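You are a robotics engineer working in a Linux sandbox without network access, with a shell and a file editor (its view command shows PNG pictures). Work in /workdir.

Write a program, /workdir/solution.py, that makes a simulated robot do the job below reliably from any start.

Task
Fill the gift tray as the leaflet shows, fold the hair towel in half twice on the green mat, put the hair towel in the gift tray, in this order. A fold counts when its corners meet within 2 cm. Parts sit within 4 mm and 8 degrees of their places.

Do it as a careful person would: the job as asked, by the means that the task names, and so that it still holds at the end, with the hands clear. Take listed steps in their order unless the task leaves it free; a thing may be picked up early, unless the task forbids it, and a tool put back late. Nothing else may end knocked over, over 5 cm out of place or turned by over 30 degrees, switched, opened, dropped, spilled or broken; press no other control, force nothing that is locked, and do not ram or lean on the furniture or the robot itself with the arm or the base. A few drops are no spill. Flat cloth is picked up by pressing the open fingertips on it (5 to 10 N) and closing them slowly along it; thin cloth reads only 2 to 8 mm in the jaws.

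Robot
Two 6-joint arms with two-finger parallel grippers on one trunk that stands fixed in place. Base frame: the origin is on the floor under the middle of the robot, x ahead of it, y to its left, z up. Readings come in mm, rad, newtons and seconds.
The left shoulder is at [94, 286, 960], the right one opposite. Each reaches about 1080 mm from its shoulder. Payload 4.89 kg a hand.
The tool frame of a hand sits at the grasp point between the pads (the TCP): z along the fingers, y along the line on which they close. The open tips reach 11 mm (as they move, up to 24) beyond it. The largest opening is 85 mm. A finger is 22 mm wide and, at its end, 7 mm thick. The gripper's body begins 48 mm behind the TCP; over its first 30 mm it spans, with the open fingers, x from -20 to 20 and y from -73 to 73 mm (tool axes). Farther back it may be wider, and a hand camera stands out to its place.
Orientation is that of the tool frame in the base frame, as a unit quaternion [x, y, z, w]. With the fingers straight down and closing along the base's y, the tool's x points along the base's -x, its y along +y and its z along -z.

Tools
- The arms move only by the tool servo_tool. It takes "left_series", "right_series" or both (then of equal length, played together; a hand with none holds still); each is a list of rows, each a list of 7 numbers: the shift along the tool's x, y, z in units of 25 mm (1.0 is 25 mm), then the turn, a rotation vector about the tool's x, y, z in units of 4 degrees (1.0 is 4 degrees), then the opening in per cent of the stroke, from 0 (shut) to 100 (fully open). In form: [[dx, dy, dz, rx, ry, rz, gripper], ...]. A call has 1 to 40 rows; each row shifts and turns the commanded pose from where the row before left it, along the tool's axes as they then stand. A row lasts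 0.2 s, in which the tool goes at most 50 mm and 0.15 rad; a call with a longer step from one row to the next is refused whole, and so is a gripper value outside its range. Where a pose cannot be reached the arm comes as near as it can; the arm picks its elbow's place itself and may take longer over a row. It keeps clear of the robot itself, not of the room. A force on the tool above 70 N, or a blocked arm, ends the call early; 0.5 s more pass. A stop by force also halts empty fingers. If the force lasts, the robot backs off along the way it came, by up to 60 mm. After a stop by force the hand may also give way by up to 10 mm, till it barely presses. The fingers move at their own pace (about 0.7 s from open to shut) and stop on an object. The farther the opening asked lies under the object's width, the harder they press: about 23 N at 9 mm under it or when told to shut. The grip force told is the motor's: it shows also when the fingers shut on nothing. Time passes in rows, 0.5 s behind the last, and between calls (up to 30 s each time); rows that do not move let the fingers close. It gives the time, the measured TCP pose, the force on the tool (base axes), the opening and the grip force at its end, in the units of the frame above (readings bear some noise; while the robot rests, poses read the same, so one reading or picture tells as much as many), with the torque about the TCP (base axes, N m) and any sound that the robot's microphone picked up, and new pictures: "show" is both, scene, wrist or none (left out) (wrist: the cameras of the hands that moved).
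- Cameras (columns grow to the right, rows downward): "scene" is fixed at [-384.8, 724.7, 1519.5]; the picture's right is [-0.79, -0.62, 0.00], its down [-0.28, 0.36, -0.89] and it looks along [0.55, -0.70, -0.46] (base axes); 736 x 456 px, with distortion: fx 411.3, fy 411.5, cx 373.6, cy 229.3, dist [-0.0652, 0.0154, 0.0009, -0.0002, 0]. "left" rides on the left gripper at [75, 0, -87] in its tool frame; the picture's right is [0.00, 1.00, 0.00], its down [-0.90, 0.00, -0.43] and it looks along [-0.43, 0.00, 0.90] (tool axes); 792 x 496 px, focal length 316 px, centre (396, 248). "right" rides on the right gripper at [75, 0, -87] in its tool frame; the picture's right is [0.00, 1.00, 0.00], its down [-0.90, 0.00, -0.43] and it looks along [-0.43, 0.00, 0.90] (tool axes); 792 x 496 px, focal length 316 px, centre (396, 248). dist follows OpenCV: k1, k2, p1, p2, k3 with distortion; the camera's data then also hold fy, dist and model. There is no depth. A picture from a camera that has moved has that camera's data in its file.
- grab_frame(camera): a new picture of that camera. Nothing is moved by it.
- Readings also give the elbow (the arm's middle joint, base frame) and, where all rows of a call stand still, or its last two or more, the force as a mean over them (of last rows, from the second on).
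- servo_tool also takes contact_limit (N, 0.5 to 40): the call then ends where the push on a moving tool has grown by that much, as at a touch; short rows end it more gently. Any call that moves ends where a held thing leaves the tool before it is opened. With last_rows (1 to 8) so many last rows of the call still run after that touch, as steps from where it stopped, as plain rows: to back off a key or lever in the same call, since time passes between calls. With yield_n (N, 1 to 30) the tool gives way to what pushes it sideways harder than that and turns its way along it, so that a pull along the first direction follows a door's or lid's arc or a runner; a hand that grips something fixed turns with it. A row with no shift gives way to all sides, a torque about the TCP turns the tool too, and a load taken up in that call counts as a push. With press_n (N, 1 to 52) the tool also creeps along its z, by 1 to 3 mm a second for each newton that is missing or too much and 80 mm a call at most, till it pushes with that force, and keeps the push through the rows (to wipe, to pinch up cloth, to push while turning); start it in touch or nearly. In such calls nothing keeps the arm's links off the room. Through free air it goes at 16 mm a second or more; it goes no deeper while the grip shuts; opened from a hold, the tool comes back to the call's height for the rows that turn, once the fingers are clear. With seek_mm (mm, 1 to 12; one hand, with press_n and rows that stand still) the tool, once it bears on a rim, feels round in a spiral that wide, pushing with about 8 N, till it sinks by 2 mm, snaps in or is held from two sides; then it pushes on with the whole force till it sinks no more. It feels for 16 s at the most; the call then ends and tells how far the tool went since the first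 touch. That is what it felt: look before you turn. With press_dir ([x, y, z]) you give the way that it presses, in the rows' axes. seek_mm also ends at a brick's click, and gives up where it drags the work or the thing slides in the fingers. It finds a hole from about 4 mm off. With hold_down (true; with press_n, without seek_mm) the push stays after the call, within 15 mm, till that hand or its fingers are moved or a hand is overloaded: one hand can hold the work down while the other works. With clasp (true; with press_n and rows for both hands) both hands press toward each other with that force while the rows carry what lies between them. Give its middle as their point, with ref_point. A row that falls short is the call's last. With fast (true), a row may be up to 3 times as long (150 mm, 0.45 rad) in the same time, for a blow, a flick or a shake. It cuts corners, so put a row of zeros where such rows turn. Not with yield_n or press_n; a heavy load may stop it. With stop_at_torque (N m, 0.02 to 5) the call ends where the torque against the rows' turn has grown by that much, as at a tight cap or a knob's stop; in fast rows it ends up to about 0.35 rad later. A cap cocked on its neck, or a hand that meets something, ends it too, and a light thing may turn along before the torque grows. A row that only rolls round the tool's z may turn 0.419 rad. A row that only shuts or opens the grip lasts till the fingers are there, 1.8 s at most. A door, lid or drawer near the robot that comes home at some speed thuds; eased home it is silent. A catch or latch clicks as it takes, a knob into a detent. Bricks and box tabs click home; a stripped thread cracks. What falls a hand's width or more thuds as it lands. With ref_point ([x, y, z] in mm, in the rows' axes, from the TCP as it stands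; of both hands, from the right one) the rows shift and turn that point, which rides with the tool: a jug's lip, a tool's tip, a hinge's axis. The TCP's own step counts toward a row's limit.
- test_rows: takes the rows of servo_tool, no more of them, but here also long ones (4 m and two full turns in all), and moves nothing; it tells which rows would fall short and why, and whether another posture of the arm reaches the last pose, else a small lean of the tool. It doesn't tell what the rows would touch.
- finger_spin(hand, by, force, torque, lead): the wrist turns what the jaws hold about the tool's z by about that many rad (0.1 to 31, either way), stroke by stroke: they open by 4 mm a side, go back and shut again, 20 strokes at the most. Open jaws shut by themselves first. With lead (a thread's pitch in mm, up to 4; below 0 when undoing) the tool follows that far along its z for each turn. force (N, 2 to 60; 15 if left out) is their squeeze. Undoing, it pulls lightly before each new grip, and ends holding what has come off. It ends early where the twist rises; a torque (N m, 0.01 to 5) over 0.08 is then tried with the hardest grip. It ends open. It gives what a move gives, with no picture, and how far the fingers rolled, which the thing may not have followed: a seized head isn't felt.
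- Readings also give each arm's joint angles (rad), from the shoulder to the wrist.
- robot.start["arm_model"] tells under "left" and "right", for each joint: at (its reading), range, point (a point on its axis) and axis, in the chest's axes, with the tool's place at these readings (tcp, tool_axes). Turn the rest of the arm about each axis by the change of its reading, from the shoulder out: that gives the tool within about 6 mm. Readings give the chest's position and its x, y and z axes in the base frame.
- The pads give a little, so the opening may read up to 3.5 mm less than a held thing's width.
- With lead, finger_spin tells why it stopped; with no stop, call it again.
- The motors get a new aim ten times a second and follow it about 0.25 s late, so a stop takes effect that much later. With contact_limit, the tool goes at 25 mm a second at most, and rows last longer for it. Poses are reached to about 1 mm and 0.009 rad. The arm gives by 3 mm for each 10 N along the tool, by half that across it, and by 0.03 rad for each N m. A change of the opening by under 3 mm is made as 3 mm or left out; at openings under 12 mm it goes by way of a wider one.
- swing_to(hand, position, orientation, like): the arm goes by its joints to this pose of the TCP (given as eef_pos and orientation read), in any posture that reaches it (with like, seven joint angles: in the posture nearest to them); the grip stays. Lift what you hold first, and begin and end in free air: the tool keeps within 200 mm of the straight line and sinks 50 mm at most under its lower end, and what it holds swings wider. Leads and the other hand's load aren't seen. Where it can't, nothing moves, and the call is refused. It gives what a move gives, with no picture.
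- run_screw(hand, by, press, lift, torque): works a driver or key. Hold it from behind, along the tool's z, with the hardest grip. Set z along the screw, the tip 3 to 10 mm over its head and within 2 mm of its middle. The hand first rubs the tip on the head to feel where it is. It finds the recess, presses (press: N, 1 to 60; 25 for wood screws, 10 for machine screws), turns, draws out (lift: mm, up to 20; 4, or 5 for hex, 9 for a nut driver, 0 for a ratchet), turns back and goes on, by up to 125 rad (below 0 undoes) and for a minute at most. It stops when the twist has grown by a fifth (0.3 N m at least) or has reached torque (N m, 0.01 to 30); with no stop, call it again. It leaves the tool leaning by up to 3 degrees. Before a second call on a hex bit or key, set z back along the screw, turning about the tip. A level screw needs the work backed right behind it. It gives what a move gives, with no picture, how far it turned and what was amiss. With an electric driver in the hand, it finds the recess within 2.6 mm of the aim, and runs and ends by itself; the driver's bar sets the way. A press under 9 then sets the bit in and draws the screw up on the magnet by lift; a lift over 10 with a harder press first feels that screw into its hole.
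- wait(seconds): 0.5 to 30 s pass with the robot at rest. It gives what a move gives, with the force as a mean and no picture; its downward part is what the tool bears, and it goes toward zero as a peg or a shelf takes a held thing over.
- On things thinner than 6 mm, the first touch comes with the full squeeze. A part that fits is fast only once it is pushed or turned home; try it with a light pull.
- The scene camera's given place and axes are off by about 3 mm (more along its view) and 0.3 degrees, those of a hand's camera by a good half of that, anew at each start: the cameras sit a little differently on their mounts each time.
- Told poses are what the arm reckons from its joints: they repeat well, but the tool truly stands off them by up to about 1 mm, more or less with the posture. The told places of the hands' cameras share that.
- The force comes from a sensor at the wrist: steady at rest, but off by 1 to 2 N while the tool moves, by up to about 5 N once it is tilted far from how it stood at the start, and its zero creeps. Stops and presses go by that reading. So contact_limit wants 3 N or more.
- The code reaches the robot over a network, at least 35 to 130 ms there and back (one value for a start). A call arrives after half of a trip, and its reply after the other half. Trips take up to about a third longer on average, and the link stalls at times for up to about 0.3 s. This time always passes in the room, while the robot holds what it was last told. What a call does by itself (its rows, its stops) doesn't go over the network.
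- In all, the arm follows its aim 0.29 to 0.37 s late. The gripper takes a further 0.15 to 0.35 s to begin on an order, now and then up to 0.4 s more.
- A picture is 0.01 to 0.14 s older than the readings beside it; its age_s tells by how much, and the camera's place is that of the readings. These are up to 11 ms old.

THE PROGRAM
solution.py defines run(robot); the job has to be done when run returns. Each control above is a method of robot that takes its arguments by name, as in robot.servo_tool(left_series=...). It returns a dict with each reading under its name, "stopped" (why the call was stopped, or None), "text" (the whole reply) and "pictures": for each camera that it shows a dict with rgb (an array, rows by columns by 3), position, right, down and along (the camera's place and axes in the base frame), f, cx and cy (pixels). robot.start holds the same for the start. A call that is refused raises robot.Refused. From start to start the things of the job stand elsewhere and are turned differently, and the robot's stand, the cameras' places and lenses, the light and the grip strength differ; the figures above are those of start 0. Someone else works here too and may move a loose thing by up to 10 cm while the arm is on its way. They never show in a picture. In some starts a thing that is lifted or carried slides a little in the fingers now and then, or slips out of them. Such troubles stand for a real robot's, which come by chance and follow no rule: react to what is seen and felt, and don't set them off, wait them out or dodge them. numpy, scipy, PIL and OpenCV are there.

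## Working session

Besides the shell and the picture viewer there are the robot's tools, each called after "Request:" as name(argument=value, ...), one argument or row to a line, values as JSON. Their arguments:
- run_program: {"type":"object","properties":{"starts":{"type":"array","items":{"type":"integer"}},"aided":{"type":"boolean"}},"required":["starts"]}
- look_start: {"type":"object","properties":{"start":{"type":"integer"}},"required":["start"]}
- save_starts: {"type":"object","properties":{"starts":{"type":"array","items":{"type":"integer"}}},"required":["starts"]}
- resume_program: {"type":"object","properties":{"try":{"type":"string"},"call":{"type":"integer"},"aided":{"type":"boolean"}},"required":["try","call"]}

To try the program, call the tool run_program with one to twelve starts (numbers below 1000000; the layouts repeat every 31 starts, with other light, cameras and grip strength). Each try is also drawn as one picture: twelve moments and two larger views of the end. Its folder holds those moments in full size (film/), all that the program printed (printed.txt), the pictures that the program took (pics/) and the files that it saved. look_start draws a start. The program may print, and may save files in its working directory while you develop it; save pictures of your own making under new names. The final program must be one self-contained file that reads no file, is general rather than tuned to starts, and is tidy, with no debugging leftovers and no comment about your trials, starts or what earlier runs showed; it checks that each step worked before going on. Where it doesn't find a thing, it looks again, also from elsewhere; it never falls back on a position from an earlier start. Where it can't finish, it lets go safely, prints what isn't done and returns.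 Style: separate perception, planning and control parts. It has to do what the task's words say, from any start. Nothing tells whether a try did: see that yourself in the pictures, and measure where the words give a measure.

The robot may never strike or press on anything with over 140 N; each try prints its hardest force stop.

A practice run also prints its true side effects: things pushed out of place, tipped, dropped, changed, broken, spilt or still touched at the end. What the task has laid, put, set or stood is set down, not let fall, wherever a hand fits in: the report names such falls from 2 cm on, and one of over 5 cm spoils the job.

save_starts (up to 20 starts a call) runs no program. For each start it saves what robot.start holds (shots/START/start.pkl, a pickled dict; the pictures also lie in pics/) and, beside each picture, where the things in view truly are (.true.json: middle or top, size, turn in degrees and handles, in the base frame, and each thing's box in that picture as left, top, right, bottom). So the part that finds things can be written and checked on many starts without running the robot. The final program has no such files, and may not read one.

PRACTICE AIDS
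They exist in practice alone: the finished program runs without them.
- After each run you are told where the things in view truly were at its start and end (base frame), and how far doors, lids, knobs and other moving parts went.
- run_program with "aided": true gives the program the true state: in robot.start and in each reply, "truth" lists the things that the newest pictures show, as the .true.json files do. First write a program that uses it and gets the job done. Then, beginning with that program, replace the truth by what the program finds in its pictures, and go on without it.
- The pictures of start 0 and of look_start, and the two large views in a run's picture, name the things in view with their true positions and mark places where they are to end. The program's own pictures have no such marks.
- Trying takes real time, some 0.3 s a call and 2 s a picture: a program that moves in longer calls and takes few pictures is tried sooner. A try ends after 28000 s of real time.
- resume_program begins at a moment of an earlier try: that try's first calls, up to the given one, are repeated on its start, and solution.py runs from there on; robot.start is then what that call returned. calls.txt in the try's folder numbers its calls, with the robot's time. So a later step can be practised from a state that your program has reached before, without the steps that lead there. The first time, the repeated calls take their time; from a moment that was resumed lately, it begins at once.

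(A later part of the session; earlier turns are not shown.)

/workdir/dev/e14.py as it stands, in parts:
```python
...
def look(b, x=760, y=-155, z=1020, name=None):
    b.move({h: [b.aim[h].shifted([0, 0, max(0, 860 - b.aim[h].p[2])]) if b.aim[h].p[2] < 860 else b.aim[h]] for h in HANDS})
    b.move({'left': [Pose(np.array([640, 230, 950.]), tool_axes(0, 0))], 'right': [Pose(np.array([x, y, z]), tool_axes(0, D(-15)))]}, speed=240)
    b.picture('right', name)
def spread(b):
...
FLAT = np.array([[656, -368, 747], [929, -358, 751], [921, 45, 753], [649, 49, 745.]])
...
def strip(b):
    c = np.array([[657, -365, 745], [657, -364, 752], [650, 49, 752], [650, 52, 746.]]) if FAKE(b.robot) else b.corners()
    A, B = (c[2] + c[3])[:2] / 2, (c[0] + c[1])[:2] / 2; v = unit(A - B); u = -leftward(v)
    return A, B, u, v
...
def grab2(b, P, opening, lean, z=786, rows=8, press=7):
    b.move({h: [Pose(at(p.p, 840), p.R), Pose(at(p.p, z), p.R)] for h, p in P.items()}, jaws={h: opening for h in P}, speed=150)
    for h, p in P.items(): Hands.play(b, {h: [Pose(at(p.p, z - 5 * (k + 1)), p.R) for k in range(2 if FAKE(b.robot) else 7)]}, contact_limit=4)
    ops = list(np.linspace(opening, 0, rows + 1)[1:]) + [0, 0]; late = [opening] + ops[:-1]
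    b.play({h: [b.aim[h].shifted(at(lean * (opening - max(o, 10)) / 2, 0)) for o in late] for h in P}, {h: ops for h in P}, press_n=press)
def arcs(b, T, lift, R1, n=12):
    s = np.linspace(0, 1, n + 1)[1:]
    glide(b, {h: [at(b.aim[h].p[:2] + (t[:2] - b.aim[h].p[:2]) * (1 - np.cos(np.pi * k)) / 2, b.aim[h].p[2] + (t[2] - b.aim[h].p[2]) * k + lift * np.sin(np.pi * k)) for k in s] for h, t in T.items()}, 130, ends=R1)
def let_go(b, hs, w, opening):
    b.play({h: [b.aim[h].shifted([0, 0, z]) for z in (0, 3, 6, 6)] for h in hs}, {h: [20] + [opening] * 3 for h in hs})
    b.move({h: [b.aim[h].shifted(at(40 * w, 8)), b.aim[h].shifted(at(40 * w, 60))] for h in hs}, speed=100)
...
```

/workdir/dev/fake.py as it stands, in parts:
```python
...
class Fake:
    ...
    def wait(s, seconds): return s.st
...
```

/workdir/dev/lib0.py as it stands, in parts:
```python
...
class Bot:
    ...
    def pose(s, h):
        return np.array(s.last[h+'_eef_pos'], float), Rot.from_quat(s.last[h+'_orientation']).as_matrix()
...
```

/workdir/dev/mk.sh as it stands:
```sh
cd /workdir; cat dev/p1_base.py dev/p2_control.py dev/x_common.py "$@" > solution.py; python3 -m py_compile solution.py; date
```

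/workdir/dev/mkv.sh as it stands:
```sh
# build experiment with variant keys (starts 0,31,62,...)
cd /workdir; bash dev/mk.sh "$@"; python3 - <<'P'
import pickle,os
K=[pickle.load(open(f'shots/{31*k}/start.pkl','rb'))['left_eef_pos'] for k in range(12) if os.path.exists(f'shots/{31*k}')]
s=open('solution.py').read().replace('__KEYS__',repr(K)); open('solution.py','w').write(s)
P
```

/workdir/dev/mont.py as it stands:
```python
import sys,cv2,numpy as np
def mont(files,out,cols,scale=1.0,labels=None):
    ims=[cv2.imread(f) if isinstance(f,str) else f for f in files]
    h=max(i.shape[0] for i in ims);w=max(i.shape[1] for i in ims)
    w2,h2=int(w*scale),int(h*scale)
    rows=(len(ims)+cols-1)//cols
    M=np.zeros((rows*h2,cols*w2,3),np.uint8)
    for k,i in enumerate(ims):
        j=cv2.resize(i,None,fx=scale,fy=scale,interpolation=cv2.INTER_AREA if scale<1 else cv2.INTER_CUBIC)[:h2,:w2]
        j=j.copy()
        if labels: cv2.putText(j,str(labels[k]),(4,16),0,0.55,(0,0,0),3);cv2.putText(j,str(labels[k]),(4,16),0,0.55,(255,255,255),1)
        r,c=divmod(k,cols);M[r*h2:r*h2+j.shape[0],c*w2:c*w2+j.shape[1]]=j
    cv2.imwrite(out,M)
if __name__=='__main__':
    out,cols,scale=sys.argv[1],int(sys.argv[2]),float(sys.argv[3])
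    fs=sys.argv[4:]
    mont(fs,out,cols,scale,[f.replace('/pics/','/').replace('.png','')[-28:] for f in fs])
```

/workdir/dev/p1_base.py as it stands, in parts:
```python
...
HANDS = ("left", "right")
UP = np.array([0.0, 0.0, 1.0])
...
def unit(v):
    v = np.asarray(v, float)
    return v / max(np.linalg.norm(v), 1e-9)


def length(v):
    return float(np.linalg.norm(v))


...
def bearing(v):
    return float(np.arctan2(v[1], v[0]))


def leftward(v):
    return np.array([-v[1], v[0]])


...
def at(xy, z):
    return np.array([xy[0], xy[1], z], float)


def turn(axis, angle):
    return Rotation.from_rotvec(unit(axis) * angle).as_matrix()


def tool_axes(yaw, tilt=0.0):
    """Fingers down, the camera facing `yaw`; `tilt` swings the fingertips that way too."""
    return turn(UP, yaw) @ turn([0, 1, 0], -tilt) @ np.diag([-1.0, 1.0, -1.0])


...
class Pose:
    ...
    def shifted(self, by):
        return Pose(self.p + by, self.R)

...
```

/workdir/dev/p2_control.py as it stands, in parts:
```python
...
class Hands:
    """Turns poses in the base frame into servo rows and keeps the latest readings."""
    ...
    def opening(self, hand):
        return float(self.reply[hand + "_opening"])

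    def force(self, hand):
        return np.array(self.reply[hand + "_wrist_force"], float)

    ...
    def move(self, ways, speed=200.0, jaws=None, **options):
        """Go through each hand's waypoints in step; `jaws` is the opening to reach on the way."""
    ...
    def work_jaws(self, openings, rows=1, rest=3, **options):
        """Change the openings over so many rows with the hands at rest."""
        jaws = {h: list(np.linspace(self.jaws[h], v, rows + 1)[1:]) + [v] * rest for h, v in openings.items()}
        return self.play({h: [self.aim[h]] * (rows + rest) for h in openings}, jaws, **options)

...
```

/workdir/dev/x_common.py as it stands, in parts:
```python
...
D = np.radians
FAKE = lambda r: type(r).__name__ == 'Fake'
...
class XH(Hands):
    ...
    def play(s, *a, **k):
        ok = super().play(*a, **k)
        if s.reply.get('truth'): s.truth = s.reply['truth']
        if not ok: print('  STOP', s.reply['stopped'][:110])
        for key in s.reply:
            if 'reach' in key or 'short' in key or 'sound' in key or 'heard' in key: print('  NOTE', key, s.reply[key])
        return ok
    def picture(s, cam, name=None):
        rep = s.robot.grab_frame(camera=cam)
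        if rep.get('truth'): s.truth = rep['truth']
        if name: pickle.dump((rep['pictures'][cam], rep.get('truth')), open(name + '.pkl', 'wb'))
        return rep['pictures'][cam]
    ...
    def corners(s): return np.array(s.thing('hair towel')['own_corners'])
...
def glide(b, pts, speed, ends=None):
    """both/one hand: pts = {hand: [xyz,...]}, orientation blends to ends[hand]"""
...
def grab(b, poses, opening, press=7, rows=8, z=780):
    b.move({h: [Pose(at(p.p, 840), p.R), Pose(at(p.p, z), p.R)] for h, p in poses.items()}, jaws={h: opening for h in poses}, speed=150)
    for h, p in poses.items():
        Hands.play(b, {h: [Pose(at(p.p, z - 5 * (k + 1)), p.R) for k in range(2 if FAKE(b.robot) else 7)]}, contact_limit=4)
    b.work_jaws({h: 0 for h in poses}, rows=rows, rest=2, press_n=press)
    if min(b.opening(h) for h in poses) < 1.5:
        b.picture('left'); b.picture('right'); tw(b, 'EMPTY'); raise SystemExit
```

View /workdir/view/a.png

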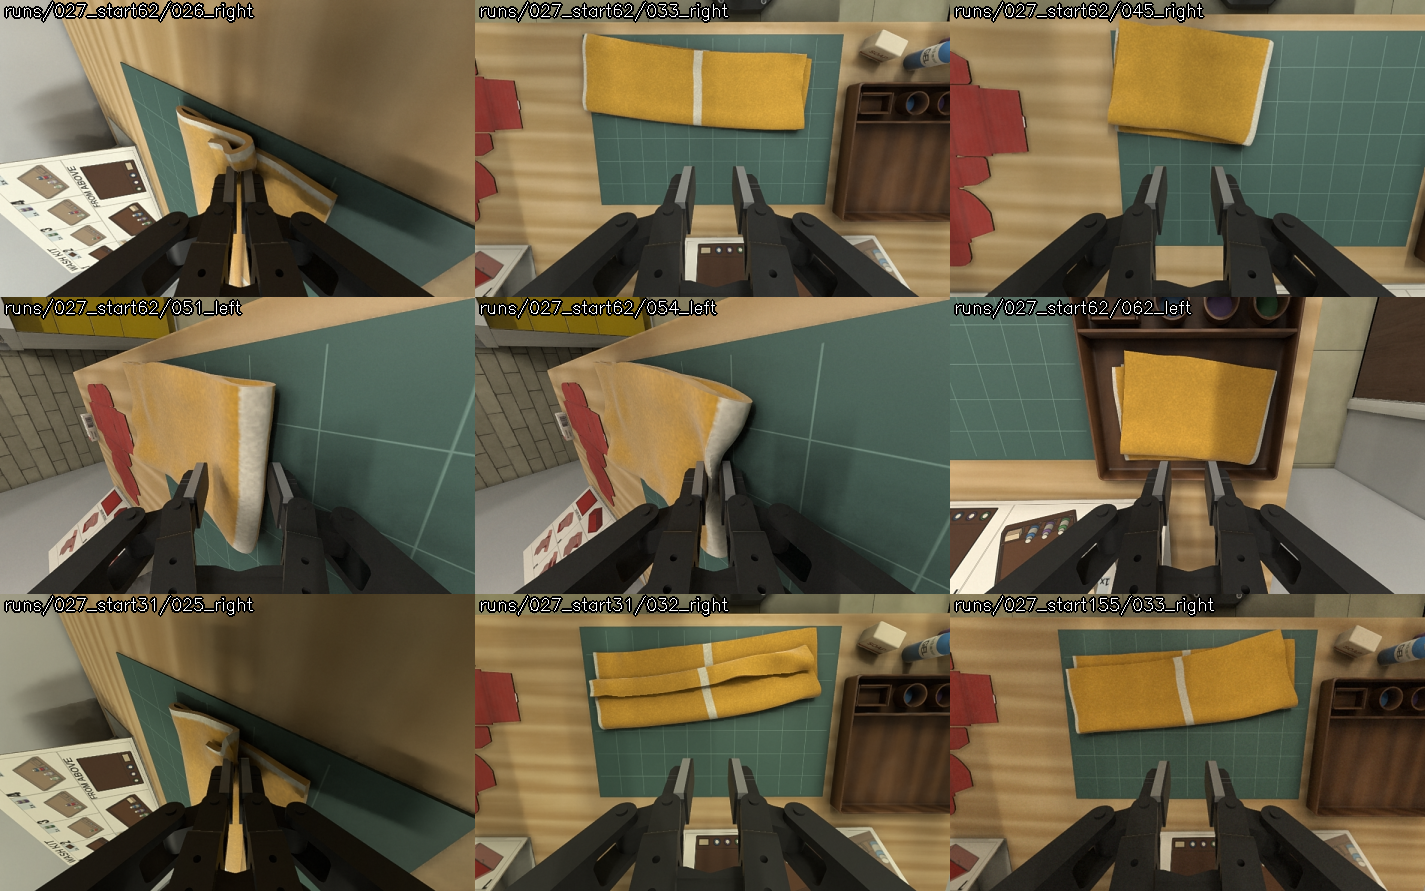

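View /workdir/start0/pics/000_scene.png

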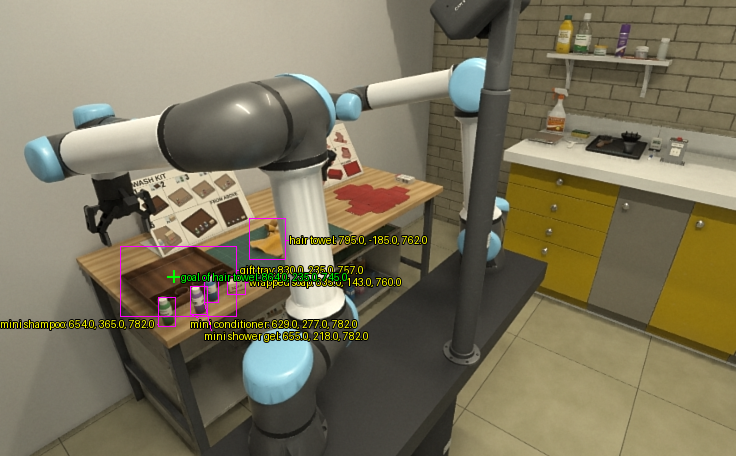

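```bash
cd /workdir && cat dev/e9.py | sed -n 1,80p | cut -c1-260; cat runs/016_start0/calls.txt | cut -c1-120 | head -40; cat runs/026_start0/calls.txt | cut -c1-100 | sed -n 24,50p; cat runs/026_start0/printed.txt | cut -c1-200
```

```text
KEYS = __KEYS__
def look(b, x=760, y=-155, z=1020, name=None):
    b.move({h: [b.aim[h].shifted([0, 0, max(0, 860 - b.aim[h].p[2])]) if b.aim[h].p[2] < 860 else b.aim[h]] for h in HANDS})
    b.move({'left': [Pose(np.array([640, 230, 950.]), tool_axes(0, 0))], 'right': [Pose(np.array([x, y, z]), tool_axes(0, D(-15)))]}, speed=240)
    b.picture('right', name)
def spread(b):
    c = b.corners()
    L = Pose(at(c[2][:2] + [-14, -4], 770), tool_axes(D(-30), D(22))); R = Pose(at(c[1][:2] + [-12, 12], 770), tool_axes(D(10), D(5)))
    b.move({'left': [Pose(at(L.p + [-30, 60, 0], 900), L.R)], 'right': [Pose(at(R.p, 900), R.R)]}, speed=240)
    grab(b, {'left': L, 'right': R}, 36)
    def go(pts, speed, **k): glide(b, {'left': [(x, -155 + w, z) for x, z, w in pts], 'right': [(x, -155 - w, z) for x, z, w in pts]}, speed, **k)
    b.move({'left': [Pose(at(L.p, 850), L.R)], 'right': [Pose(at(R.p, 850), R.R)]})
    go([(740, 1070, 150), (560, 1030, 190)], 150, ends={'left': tool_axes(D(-45), D(20)), 'right': tool_axes(D(45), D(20))})
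    go([(640, 1003, 190), (700, 965, 190), (885, 790, 190), (905, 775, 190)], 130)
    b.work_jaws({h: 30 for h in HANDS}, rows=1, rest=1)
    look(b, name='flat'); tw(b, 'flat')
FLAT = np.array([[656, -368, 747], [929, -358, 751], [921, 45, 753], [649, 49, 745.]])
def fold1_mid(b, roll, shift):
    c = FLAT if FAKE(b.robot) else b.corners()
    mL, mR = (c[2] + c[3])[:2] / 2, (c[0] + c[1])[:2] / 2; v = unit(mL - mR); u = -leftward(v); a = bearing(u)
    P = {'left': Pose(at(mL - 14 * v + shift * u, 770), tool_axes(a - np.pi / 2, D(8))), 'right': Pose(at(mR + 14 * v + shift * u, 770), tool_axes(a + np.pi / 2, D(8)))}
    b.move({h: [Pose(at(P[h].p, 880), P[h].R)] for h in HANDS}, speed=240)
    grab(b, P, 36)
    def go(pts, r): glide(b, {h: [at(P[h].p[:2] + s * u, z) for s, z in pts] for h in HANDS}, 120, ends={h: turn(at(v, 0), -D(r)) @ P[h].R for h in HANDS})
    go([(0, 860), (70, 912)], roll / 2)
    go([(20, 885), (-20, 850), (-85, 785), (-105, 772 - roll / 9)], roll)
    b.picture('right'); tw(b, 'laid1')
    b.work_jaws({h: 16 for h in HANDS}, rows=1, rest=1)
    b.move({h: [b.aim[h].shifted(at(-35 * u, 12)), b.aim[h].shifted(at(-45 * u, 80))] for h in HANDS}, speed=100)
    look(b, name='fold1'); tw(b, 'FOLD1')
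def carry(b, P, T, lift, ends=None):
    s = np.linspace(0, 1, 13)[1:]
    glide(b, {h: [at(P[h].p[:2] + (T[h][:2] - P[h].p[:2]) * (1 - np.cos(np.pi * k)) / 2, 771 + (T[h][2] - 771) * k + lift * np.sin(np.pi * k)) for k in s] for h in P}, 130, ends=ends)
def fold1_edge(b, g, short):
    c = FLAT if FAKE(b.robot) else b.corners()
    v = unit((c[3] - c[0])[:2]); u = -leftward(v); a = bearing(u); w = 34
    P = {'left': Pose(at(c[3][:2] - 14 * v + (g - w / 2) * u, 770), tool_axes(a - np.pi / 2, D(15))), 'right': Pose(at(c[0][:2] + 14 * v + (g - w / 2) * u, 770), tool_axes(a + np.pi / 2, D(15)))}
    b.move({h: [Pose(at(P[h].p, 880), P[h].R)] for h in HANDS}, speed=240)
    grab(b, P, w); b.picture('right'); tw(b, 'pinch1')
    W = (c[1] + c[2] - c[0] - c[3])[:2] @ u / 2
    carry(b, P, {h: at(P[h].p[:2] + (W - (g - w / 2) - short) * u, 779) for h in HANDS}, 95)
    b.picture('right'); tw(b, 'laid1')
    b.work_jaws({h: 30 for h in HANDS}, rows=1, rest=1)
    look(b, name='fold1'); tw(b, 'FOLD1')
def fold2_edge(b, g, inset, short, side):
    c = (FLAT[[0, 0, 3, 3]] + [80, 0, 0]) if FAKE(b.robot) else b.corners()
    A, B = (c[2] + c[3])[:2] / 2, (c[0] + c[1])[:2] / 2; v = unit(B - A); u = leftward(v); w = 40
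    P = {'right': Pose(at(A + (g - w / 2) * v + side * inset * u, 770), tool_axes(bearing(u), D(15)))}
    b.move({'left': [Pose(np.array([600, 350, 950.]), tool_axes(0, 0))], 'right': [Pose(at(P['right'].p, 880), P['right'].R)]}, speed=240)
    grab(b, P, w, z=785); b.picture('right'); tw(b, 'pinch2')
    carry(b, P, {'right': at(B - short * v + side * inset * u, 790)}, 150)
    b.picture('right'); tw(b, 'laid2')
    b.work_jaws({'right': 36}, rows=1, rest=1)
    look(b, z=930, y=-240, name='fold2'); tw(b, 'FOLD2')
def run(robot):
    b = XH(robot); k = int(np.argmin([length(np.array(robot.start['left_eef_pos']) - q) for q in KEYS])); print('variant', k)
    spread(b)
    if k == 0: fold1_mid(b, 45, 2); fold2_edge(b, 24, 45, 12, -1)
    if k == 1: fold1_mid(b, 55, 2); fold2_edge(b, 32, 65, 15, -1)
    if k == 2: fold1_edge(b, 18, 10); fold2_edge(b, 24, 25, 12, -1)
    if k == 3: fold1_edge(b, 26, 14); fold2_edge(b, 18, 45, 8, -1)
1 3.8 s servo_tool
2 6.6 s servo_tool
3 7.9 s servo_tool
4 9.0 s servo_tool
5 18.1 s servo_tool
6 19.4 s servo_tool
7 24.5 s servo_tool
8 29.2 s servo_tool
9 30.7 s servo_tool
10 32.0 s servo_tool
11 34.5 s servo_tool
12 34.5 s grab_frame
13 38.5 s servo_tool
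14 40.2 s servo_tool
15 41.3 s servo_tool
16 42.4 s servo_tool
17 47.7 s servo_tool
18 50.4 s servo_tool
19 53.7 s servo_tool
20 53.8 s grab_frame
21 55.3 s servo_tool
22 57.3 s servo_tool
23 58.2 s servo_tool
24 61.7 s servo_tool
25 61.8 s grab_frame
26 64.3 s servo_tool
27 65.8 s servo_tool
28 66.9 s servo_tool
29 75.6 s servo_tool
30 78.1 s servo_tool
31 82.3 s servo_tool
32 82.3 s grab_frame
33 86.3 s servo_tool
34 86.3 s grab_frame
35 88.2 s servo_tool
36 90.3 s servo_tool
37 92.7 s servo_tool
38 92.7 s grab_frame
39 95.4 s servo_tool
40 98.7 s servo_tool
24 68.5 s servo_tool
25 68.5 s grab_frame
26 70.4 s servo_tool
27 71.9 s servo_tool
28 73.6 s servo_tool
29 76.9 s servo_tool
30 77.0 s grab_frame
31 81.9 s servo_tool
32 83.8 s servo_tool
33 85.7 s servo_tool
34 88.0 s servo_tool
35 88.1 s grab_frame
36 90.0 s servo_tool
37 94.0 s servo_tool
38 95.5 s servo_tool
39 96.8 s servo_tool
40 96.8 s grab_frame
41 101.0 s servo_tool
42 101.1 s grab_frame
43 104.6 s servo_tool
44 108.5 s servo_tool
45 108.5 s grab_frame
46 112.1 s servo_tool
47 114.4 s servo_tool
48 118.2 s servo_tool
49 118.3 s grab_frame
variant 0
flat t=37.3 o=[30.0, 30.4] z=[950, 1021] [[656, -378, 749], [932, -360, 746], [916, 40, 754], [649, 38, 745]] 1.0 754.0
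laid1 t=60.4 o=[6.0, 4.4] z=[767, 766] [[781, -375, 745], [784, -372, 752], [771, 42, 756], [768, 42, 746]] 0.51 759.0
FOLD1 t=68.5 o=[15.9, 16.4] z=[950, 1019] [[781, -374, 745], [784, -372, 752], [772, 42, 756], [768, 41, 746]] 0.51 756.0
pinch2 t=76.9 o=[15.9, 9.6] z=[1001, 772] [[786, -367, 745], [789, -364, 752], [764, 14, 759], [768, 6, 744]] 0.48 769.0
FOLD2 t=88.0 o=[15.9, 30.4] z=[1001, 930] [[787, -364, 745], [790, -362, 750], [797, -367, 754], [795, -347, 764]] 0.27 777.0
   spread ([[3, 2, 5], [10, -3, 9], [8, 17, 19]], [20, 27])
touch 776.6482322781409 [ 720.1 -138.   776.8]
pinch3 t=101.0 o=[11.2, 30.4] z=[771, 1000] [[787, -363, 745], [790, -361, 750], [797, -357, 754], [796, -336, 763]] 0.28 778.0
carried t=108.5 o=[10.8, 30.4] z=[985, 1000] [[906, 95, 778], [912, 85, 783], [934, 100, 787], [948, 112, 806]] 0.08 975.0
laid3 t=112.1 o=[10.4, 30.4] z=[784, 1000] [[911, 116, 748], [918, 109, 755], [937, 129, 758], [940, 145, 766]] 0.25 780.0
BAY t=118.2 o=[26.4, 30.4] z=[928, 1000] [[912, 121, 748], [919, 113, 755], [938, 133, 758], [941, 149, 766]] 0.26 778.0
   spread ([[7, -8, 7], [26, 12, 10], [29, 28, 18]], [42, 44])
```

```bash
cd /workdir && python3 - <<'E'
s=open('dev/e14.py').read()
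s=s[:s.index('def run(robot):')].replace("KEYS = __KEYS__\n","")
open('dev/x_cloth.py','w').write(s)
E
cat > dev/e15.py <<'E'
def rel(b, tag):
    c = b.corners(); print(tag, 't', b.reply['time'], 'c0', c[0].astype(int).tolist(), np.round(c[1:] - c[0]).astype(int).tolist(), '2-3', np.round(c[2]-c[3]).astype(int).tolist(), round(max(length((p - q)[:2]) for p in c for q in c)))
def stroke(b, h, xy, by, yaw, press=None, opening=0, z=790, limit=3, up=0):
    R = tool_axes(yaw)
    b.move({h: [Pose(at(xy, z + 15), R), Pose(at(xy, z), R)]}, jaws={h: opening}, speed=240)
    Hands.play(b, {h: [Pose(at(xy, z - 4 * (k + 1)), R) for k in range(2 if FAKE(b.robot) else 7)]}, contact_limit=limit)
    z1 = b.pose(h).p[2]; f1 = b.force(h)[2]
    b.move({h: [b.aim[h].shifted(at(by, up))]}, speed=20, **({'press_n': press} if press else {}))
    z2 = b.pose(h).p[2]; f2 = b.force(h)
    b.move({h: [b.aim[h].shifted([0, 0, 8]), b.aim[h].shifted([0, 0, 30])]}, speed=60); b.picture(h)
    rel(b, f'stroke {np.round(by).tolist()} p={press} z {z1} {z2} F {f1} {f2.tolist()}')
def run(robot):
    b = XH(robot); b.picture('right'); rel(b, 'start')
    A, B, u, v = strip(b); open_side = u
    p = B + 22 * v - 22 * u
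    b.move({'left': [Pose(np.array([640, 480, 1000.]), tool_axes(0, 0))], 'right': [Pose(at(p, 900), tool_axes(0))]}, speed=240)
    stroke(b, 'right', p, -12 * v, 0)
    stroke(b, 'right', p + 10 * v, -12 * v, 0, press=6)
    stroke(b, 'right', A - 30 * v - 22 * u, 12 * v, 0, press=2)
    stroke(b, 'right', p + 60 * v, -12 * v, 0, opening=40)
E
sed -i 's#dev/x_common.py "\$@"#dev/x_common.py dev/x_cloth.py "$@"#' dev/mk.sh; bash dev/mk.sh dev/e15.py; cat dev/fake.py | head -40
```

```text
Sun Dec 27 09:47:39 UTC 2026
"""dry run without physics: python3 dev/fake.py START"""
import sys, pickle, json, runpy, numpy as np
from scipy.spatial.transform import Rotation as Rot
class Fake:
    class Refused(Exception): pass
    def __init__(s, i):
        s.start = pickle.load(open(f'shots/{i}/start.pkl', 'rb'))
        s.start['truth'] = json.load(open(f'shots/{i}/pics/000_right.true.json'))['things']; s.st = dict(s.start); s.fake = True
    def servo_tool(s, **k):
        s.st = dict(s.st)
        for h in ('left', 'right'):
            if h + '_series' not in k: continue
            p = np.array(s.st[h + '_eef_pos'], float); R = Rot.from_quat(s.st[h + '_orientation'])
            rows = k[h + '_series']; assert len(rows) <= 40
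            for r in rows:
                assert np.linalg.norm(r[:3]) <= 2.001 and np.linalg.norm(r[3:6]) * 4 <= 8.6, r
                p = p + R.apply(np.array(r[:3]) * 25); R = R * Rot.from_rotvec(np.array(r[3:6]) * 4, degrees=True)
            s.st[h + '_eef_pos'] = p; s.st[h + '_orientation'] = R.as_quat(); s.st[h + '_opening'] = max(4, rows[-1][6] * .85)
        s.st['time'] = round(s.st['time'] + len(rows) * .2 + .9, 1)
        return s.st
    def grab_frame(s, camera): return s.st
    def wait(s, seconds): return s.st
if __name__ == '__main__':
    run = runpy.run_path('solution.py')['run']
    for i in sys.argv[1:]:
        f = Fake(int(i.split(":")[0]))
        if ":" in i: f.k = int(i.split(":")[1])
        run(f)
```

Request:
resume_program(
  try="016_start0",
  call=25,
  aided=true,
)

```text
start 0: the program ran to its end; ended at 91 s after 22 calls; force stops 0; side effects: none; picture: runs/028_start0/film.png
truly, at the start (base frame, mm): mini shampoo middle [654.0, 365.0, 782.0], turned 115.0 degrees; mini conditioner middle [629.0, 277.0, 782.0], turned 74.0 degrees; mini shower gel middle [655.0, 218.0, 782.0], turned -85.0 degrees; wrapped soap middle [635.0, 143.0, 760.0], turned 158.0 degrees; hair towel middle [795.0, -185.0, 762.0], its own corners [[793.0, -189.0, 746.0], [919.0, -281.0, 749.0], [865.0, -75.0, 745.0], [678.0, -76.0, 745.0]], 38% lying open; green mat top [775.0, -155.0, 742.0], turned -90.0 degrees; gift tray top [864.0, 235.0, 745.0], turned 180.0 degrees; gift tray middle [830.0, 235.0, 757.0], turned 180.0 degrees
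truly, at the end (base frame, mm): mini shampoo middle [654.0, 365.0, 782.0], turned 115.0 degrees; mini conditioner middle [629.0, 277.0, 782.0], turned 74.0 degrees; mini shower gel middle [655.0, 218.0, 782.0], turned -85.0 degrees; wrapped soap middle [635.0, 143.0, 760.0], turned 158.0 degrees; hair towel middle [724.0, -183.0, 748.0], its own corners [[784.0, -394.0, 745.0], [786.0, -389.0, 750.0], [787.0, 24.0, 756.0], [783.0, 24.0, 746.0]], 52% lying open; green mat top [775.0, -155.0, 742.0], turned -90.0 degrees; gift tray top [864.0, 235.0, 745.0], turned 180.0 degrees; red mailer left inner wall middle [733.0, -561.0, 741.0], turned to -0.0 degrees (shut 90.0, open 0.0); red mailer left outer wall middle [733.0, -620.0, 741.0], turned to -0.0 degrees (shut 90.0, open 0.0); red mailer left back ear middle [809.0, -628.0, 741.0], turned to 0.0 degrees (shut 90.0, open 0.0); red mailer left front ear middle [656.0, -628.0, 741.0], turned to -0.0 degrees (shut 90.0, open 0.0); red mailer left lid wing middle [888.0, -639.0, 741.0], turned to 0.0 degrees (shut 90.0, open 0.0); gift tray middle [830.0, 235.0, 757.0], turned 180.0 degrees; red mailer middle [733.0, -735.0, 741.0], turned -90.0 degrees; red mailer back wall middle [811.0, -735.0, 741.0], turned to -0.0 degrees (shut 90.0, open 0.0)
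truly, parts that move: red mailer left inner wall turns from 90 (shut) to 0 (open) degrees: -0 at the start, -0 to -0 on the way, -0 at the end; red mailer left wall top turns from 90 (shut) to 0 (open) degrees: -0 at the start, -0 to -0 on the way, -0 at the end; red mailer left outer wall turns from 90 (shut) to 0 (open) degrees: -0 at the start, -0 to -0 on the way, -0 at the end; red mailer left back ear turns from 90 (shut) to 0 (open) degrees: 0 at the start, 0 to 0 on the way, 0 at the end; red mailer left front ear turns from 90 (shut) to 0 (open) degrees: -0 at the start, -0 to -0 on the way, -0 at the end; red mailer left lid wing turns from 90 (shut) to 0 (open) degrees: 0 at the start, 0 to 0 on the way, 0 at the end; red mailer back wall turns from 90 (shut) to 0 (open) degrees: -0 at the start, -0 to -0 on the way, -0 at the end; red mailer front wall turns from 90 (shut) to 0 (open) degrees: 0 at the start, 0 to 0 on the way, 0 at the end
start t 61.8 c0 [780, -372, 745] [[4, 6, 6], [-5, 416, 11], [-10, 416, 1]] 2-3 [5, 0, 10] 416
stroke [0.0, -12.0] p=None z 772.7 772.7 F 2.4 [-0.1, 0.5, 1.8] t 69.8 c0 [781, -383, 745] [[3, 5, 5], [0, 418, 11], [-5, 418, 1]] 2-3 [5, 0, 10] 418
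stroke [0.0, -12.0] p=6 z 772.5 771.7 F 2.4 [-0.3, 1.7, 4.5] t 76.3 c0 [781, -393, 745] [[3, 5, 5], [3, 417, 11], [-2, 418, 1]] 2-3 [5, -1, 10] 418
stroke [-0.0, 12.0] p=2 z 773.0 772.5 F 2.1 [0.0, -1.1, 1.2] t 83.5 c0 [785, -383, 745] [[2, 5, 5], [-1, 418, 11], [-6, 418, 1]] 2-3 [5, 0, 10] 418
stroke [0.0, -12.0] p=None z 771.9 771.8 F 3.2 [-0.2, 0.8, 2.2] t 90.6 c0 [784, -394, 745] [[2, 5, 5], [3, 418, 11], [-1, 418, 1]] 2-3 [4, 0, 10] 418
```

```bash
cd /workdir
python3 dev/mont.py view/a.png 4 0.45 $(for i in 0 1 2 4 5 6 7 8 9 10 11 12 13 14 15 16 17 18 20 24; do echo shots/$i/pics/000_right.png; done)
```

```text
(no output)
```

View /workdir/view/a.png

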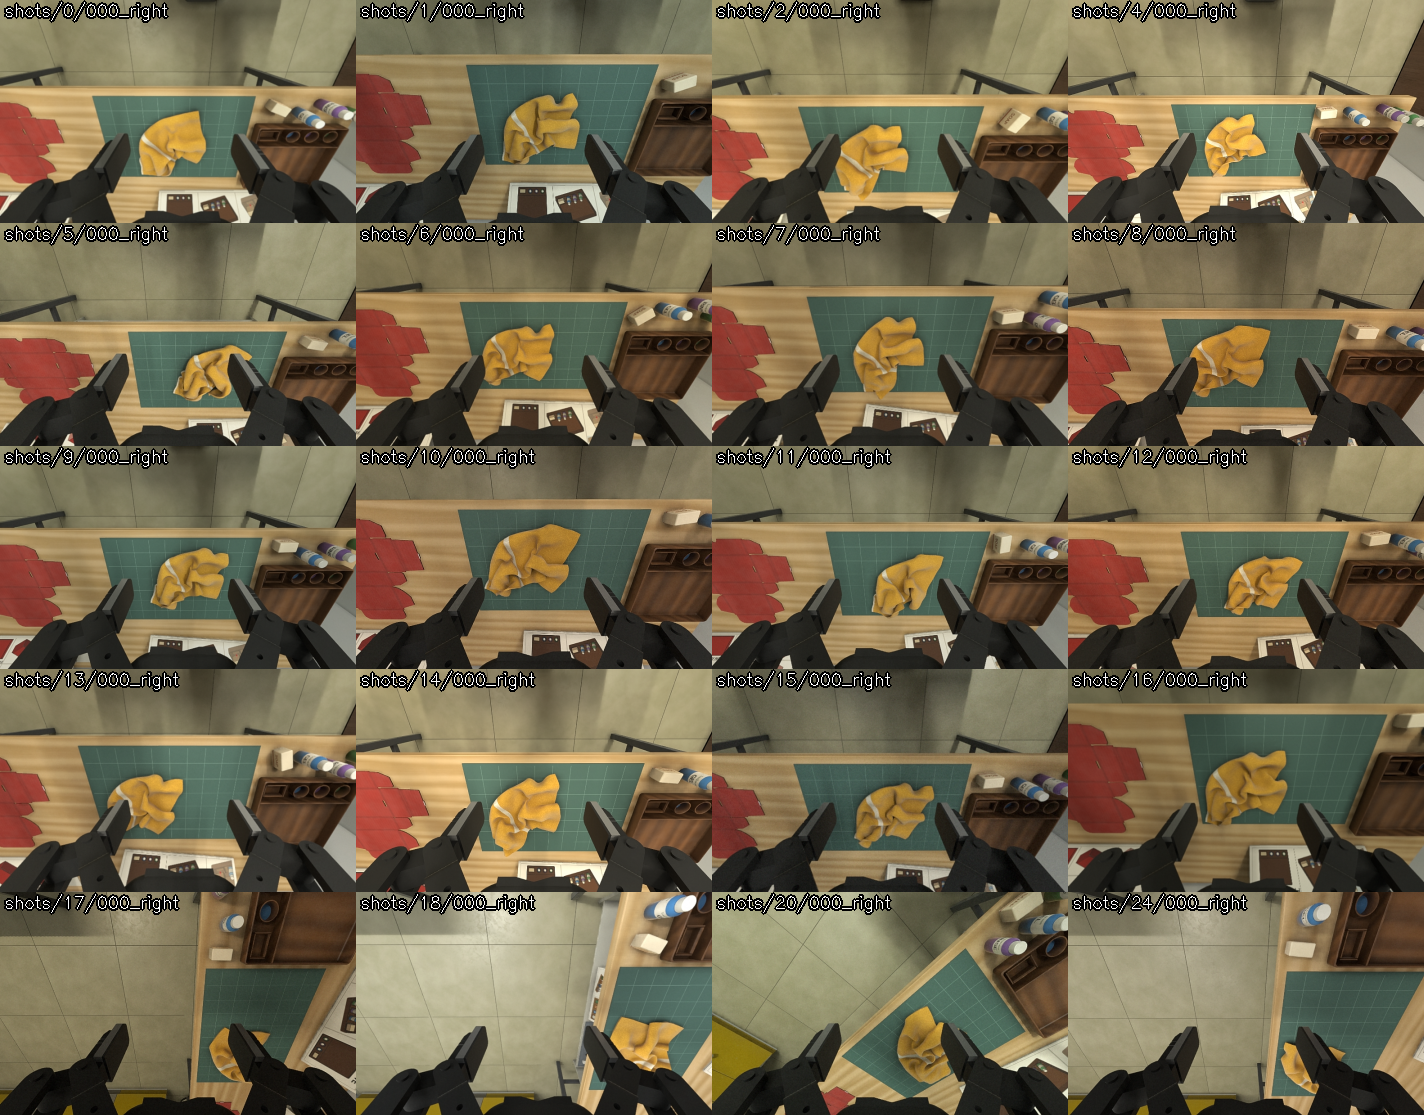

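```bash
cd /workdir && cat >> dev/x_cloth.py <<'E'
def rel(b, tag):
    c = b.corners(); print(tag, np.round(c[1:, :2] - c[0, :2]).astype(int).tolist(), 'S', round(max(length((p - q)[:2]) for p in c for q in c)))
def xproj(pic, P):
    d = np.asarray(P, float) - np.array(pic['position']); z = d @ np.array(pic['along'])
    return np.stack([pic['f'] * (d @ np.array(pic['right'])) / z + pic['cx'], pic['f'] * (d @ np.array(pic['down'])) / z + pic['cy']], -1)
def spine_end(b, pic, c, u, v):
    if FAKE(b.robot): return c + 207 * v
    s = np.arange(150, 270.); out = []
    for k in (-15, 0, 15):
        q = xproj(pic, [at(c + k * u + t * v, 756) for t in s]).astype(int)
        px = pic['rgb'][np.clip(q[:, 1], 0, 495), np.clip(q[:, 0], 0, 791)].astype(int)
        out.append(s[np.argmax(px[:, 1] > px[:, 0] * 1.08)])
    return c + np.median(out) * v
def fold1_skew(b, phi, opening=36, roll=50, shift=2, inset=14):
    c = FLAT if FAKE(b.robot) else b.corners()
    mL, mR = (c[2] + c[3])[:2] / 2, (c[0] + c[1])[:2] / 2; v = unit(mL - mR); u = -leftward(v); a = bearing(u)
    P = {'left': Pose(at(mL - inset * v + shift * u, 770), tool_axes(a - np.pi / 2, D(8))), 'right': Pose(at(mR + inset * v + shift * u, 770), tool_axes(a + np.pi / 2, D(8)))}
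    Q = {h: Pose(p.p, turn(UP, D(phi)) @ p.R) for h, p in P.items()}
    b.move({h: [Pose(at(Q[h].p, 880), Q[h].R)] for h in HANDS}, speed=240)
    grab(b, Q, opening); o = [b.opening(h) for h in HANDS]
    def go(pts, r): glide(b, {h: [at(P[h].p[:2] + s * u, z) for s, z in pts] for h in HANDS}, 120, ends={h: turn(at(v, 0), -D(r)) @ P[h].R for h in HANDS})
    go([(0, 860), (70, 912)], roll / 2)
    go([(20, 885), (-20, 850), (-85, 785), (-105, 772 - roll / 9)], roll)
    b.work_jaws({h: 16 for h in HANDS}, rows=1, rest=1)
    b.move({h: [b.aim[h].shifted(at(-35 * u, 12)), b.aim[h].shifted(at(-45 * u, 80))] for h in HANDS}, speed=100)
    look(b, name='fold1'); c = b.corners(); print('FOLD1', o, '1-0', np.round(c[1] - c[0])[:2].tolist(), '2-3', np.round(c[2] - c[3])[:2].tolist())
def fold2(b, opening=48, margin=6, side=32, roll=45, short=46, zl=784):
    A, B, u, v = strip(b); d = opening / 2 + margin; w = -v
    if FAKE(b.robot): A, B = A + [125, 0], B + [125, 0]
    P = Pose(at(A + d * w - side * u, 770), tool_axes(bearing(u)))
    b.move({'left': [Pose(np.array([640, 480, 1000.]), tool_axes(0, 0))], 'right': [Pose(at(P.p, 900), P.R)]}, speed=240)
    grab2(b, {'right': P}, opening, w)
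    if not FAKE(b.robot): _, B, _, _ = strip(b)
    arcs(b, {'right': at(B - short * w - side * u, zl)}, 130, {'right': turn(at(u, 0), D(roll)) @ P.R})
    let_go(b, ['right'], w, 30)
    b.move({'right': [b.aim['right'].shifted([0, 0, 60]), Pose(at(B + 150 * v + 10 * u, 930), tool_axes(0, D(-15)))]}, speed=240); pic = b.picture('right', 'fold2'); rel(b, 'FOLD2')
    c = b.corners()[:, :2].mean(0) if not FAKE(b.robot) else B
    e = spine_end(b, pic, c - 66 * u, u, v)
    b.move({'right': [Pose(np.array([640, -480, 1000.]), tool_axes(0, 0))]}, speed=240)
    return e, u, v
def rolled(u, r): return turn(at(u, 0), -D(r)) @ tool_axes(bearing(u))
def take(b, e, u, v, beta=-1, depth=8, roll=45, opening=42):
    s, k = np.sin(D(roll)), np.cos(D(roll)); R = rolled(u, roll); low = at(beta * k * v, -s)
    z0 = 742 + (opening / 2 + 7) * s + 21 * k; tip = opening / 2 * k - 21 * s
    b.move({'left': [Pose(at(e + 50 * v, 900), R), Pose(at(e + (20 - tip) * v, z0 + 8), R)]}, jaws={'left': opening}, speed=240)
    Hands.play(b, {'left': [Pose(at(e + (20 - tip) * v, z0 + 8 - 4 * k), R) for k in range(1, 5)]}, contact_limit=3)
    b.move({'left': [b.aim['left'].shifted(at(-(20 + depth) * v, 1))]}, speed=60)
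    p0 = b.aim['left']; ops = list(np.linspace(opening, 0, 7)[1:]) + [0] * 3; late = [opening] + ops[:-1]
    b.play({'left': [p0.shifted(low * (opening - max(o, 12)) / 2 + [0, 0, (opening - max(o, 12)) / 12]) for o in late]}, {'left': ops})
    b.picture('left'); rel(b, f" shut {b.opening('left')}")
def release(b, v):
    p0 = b.aim['left']; b.play({'left': [p0.shifted([0, 0, z]) for z in (0, 2, 4, 4)]}, {'left': [20, 24, 24, 24]})
    b.move({'left': [b.aim['left'].shifted(at(15 * v, 26)), b.aim['left'].shifted(at(25 * v, 90)), Pose(np.array([890, 235, 930.]), tool_axes(0, D(-8)))]}, speed=100); b.picture('left', 'bay'); rel(b, 'BAY')
def drag_in(b, u, v, cross, z, end=35):
    U, V = np.array([1., 0]), np.array([0., 1]); q = b.aim['left'].p[:2]; bay = np.array([864, 235.])
    glide(b, {'left': [at(q + 10 * v, 790), at([bay[0] + 10, -40], 795), at([bay[0], 50], z)]}, 100, ends={'left': rolled(U, cross)}); rel(b, ' before')
    glide(b, {'left': [at(bay + 100 * V, z)]}, 100); rel(b, ' over')
    glide(b, {'left': [at(bay + 88 * V, 783)]}, 60, ends={'left': rolled(U, end)}); release(b, V)
def hang_in(b, u, v, roll, end=35):
    U, V = np.array([1., 0]), np.array([0., 1]); q = b.aim['left'].p[:2]; bay = np.array([864, 235.])
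    glide(b, {'left': [at(q - 10 * v, 800), at(q - 70 * v, 900), at(q - 150 * v, 985), at(q - 150 * v + [0, 10], 1025)]}, 120, ends={'left': rolled(U, roll)}); rel(b, ' up')
    glide(b, {'left': [at(bay - 100 * V + [-10, 0], 1020), at(bay - 100 * V, 990)]}, 100); b.robot.wait(seconds=1)
    glide(b, {'left': [at(bay - 95 * V, 965), at(bay - 50 * V, 915), at(bay + 60 * V, 810), at(bay + 88 * V, 783)]}, 80, ends={'left': rolled(U, end)}); rel(b, ' down'); release(b, V)
E
cat > dev/e16.py <<'E'
KEYS = __KEYS__
def run(robot):
    b = XH(robot); k = robot.k if FAKE(robot) else int(np.argmin([length(np.array(robot.start['left_eef_pos']) - q) for q in KEYS])); print('variant', k)
    spread(b)
    fold1_skew(b, *[(10,), (16,), (22,), (28,), (16, 46), (22, 36, 50, 2, 24)][k])
    e, u, v = fold2(b); take(b, e, u, v)
    if k == 0: drag_in(b, u, v, 0, 835)
    if k == 1: drag_in(b, u, v, 20, 870)
    if k == 2: drag_in(b, u, v, 45, 850)
    if k == 3: hang_in(b, u, v, 0)
    if k == 4: drag_in(b, u, v, -20, 840)
    if k == 5: hang_in(b, u, v, 20)
E
bash dev/mkv.sh dev/e16.py; python3 dev/fake.py 0:0 0:1 0:2 0:3 0:4 0:5 2>&1 | grep -v '^ \|FOLD\|flat\|BAY'
```

```text
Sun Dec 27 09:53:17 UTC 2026
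variant 0
variant 1
variant 2
variant 3
Traceback (most recent call last):
RuntimeError: left out of reach row 10 [ 714.67068769 -286.24735721  941.4548946 ]
```

```bash
cd /workdir && sed -i 's/at(q - 70 \* v, 900), at(q - 150 \* v, 985), at(q - 150 \* v + \[0, 10\], 1025)/at(q - 30 * v, 900), at(q - 30 * v, 985), at(q - 10 * v, 1025)/' dev/x_cloth.py; bash dev/mkv.sh dev/e16.py; python3 dev/fake.py 0:3 0:4 0:5 2>&1 | grep -v '^ \|FOLD\|flat\|BAY'
```

```text
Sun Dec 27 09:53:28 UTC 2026
variant 3
Traceback (most recent call last):
RuntimeError: left out of reach row 11 [ 713.25667846 -202.41680973  994.65220125]
```

```bash
cd /workdir && sed -i 's/\[at(q - 10 \* v, 800), at(q - 30 \* v, 900), at(q - 30 \* v, 985), at(q - 10 \* v, 1025)\]/[at(q + 10 * v, 790), at(q + 130 * v, 800), at(q + 100 * v, 900), at(q + 60 * v, 985), at(q + 70 * v, 1025)]/' dev/x_cloth.py; bash dev/mkv.sh dev/e16.py; python3 dev/fake.py 0:3 0:4 0:5 2>&1 | grep -v '^ \|FOLD\|flat\|BAY'
```

```text
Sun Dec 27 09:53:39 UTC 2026
variant 3
variant 4
Traceback (most recent call last):
RuntimeError: left out of reach row 12 [867.83566519 -44.86187927 794.80896035]
```

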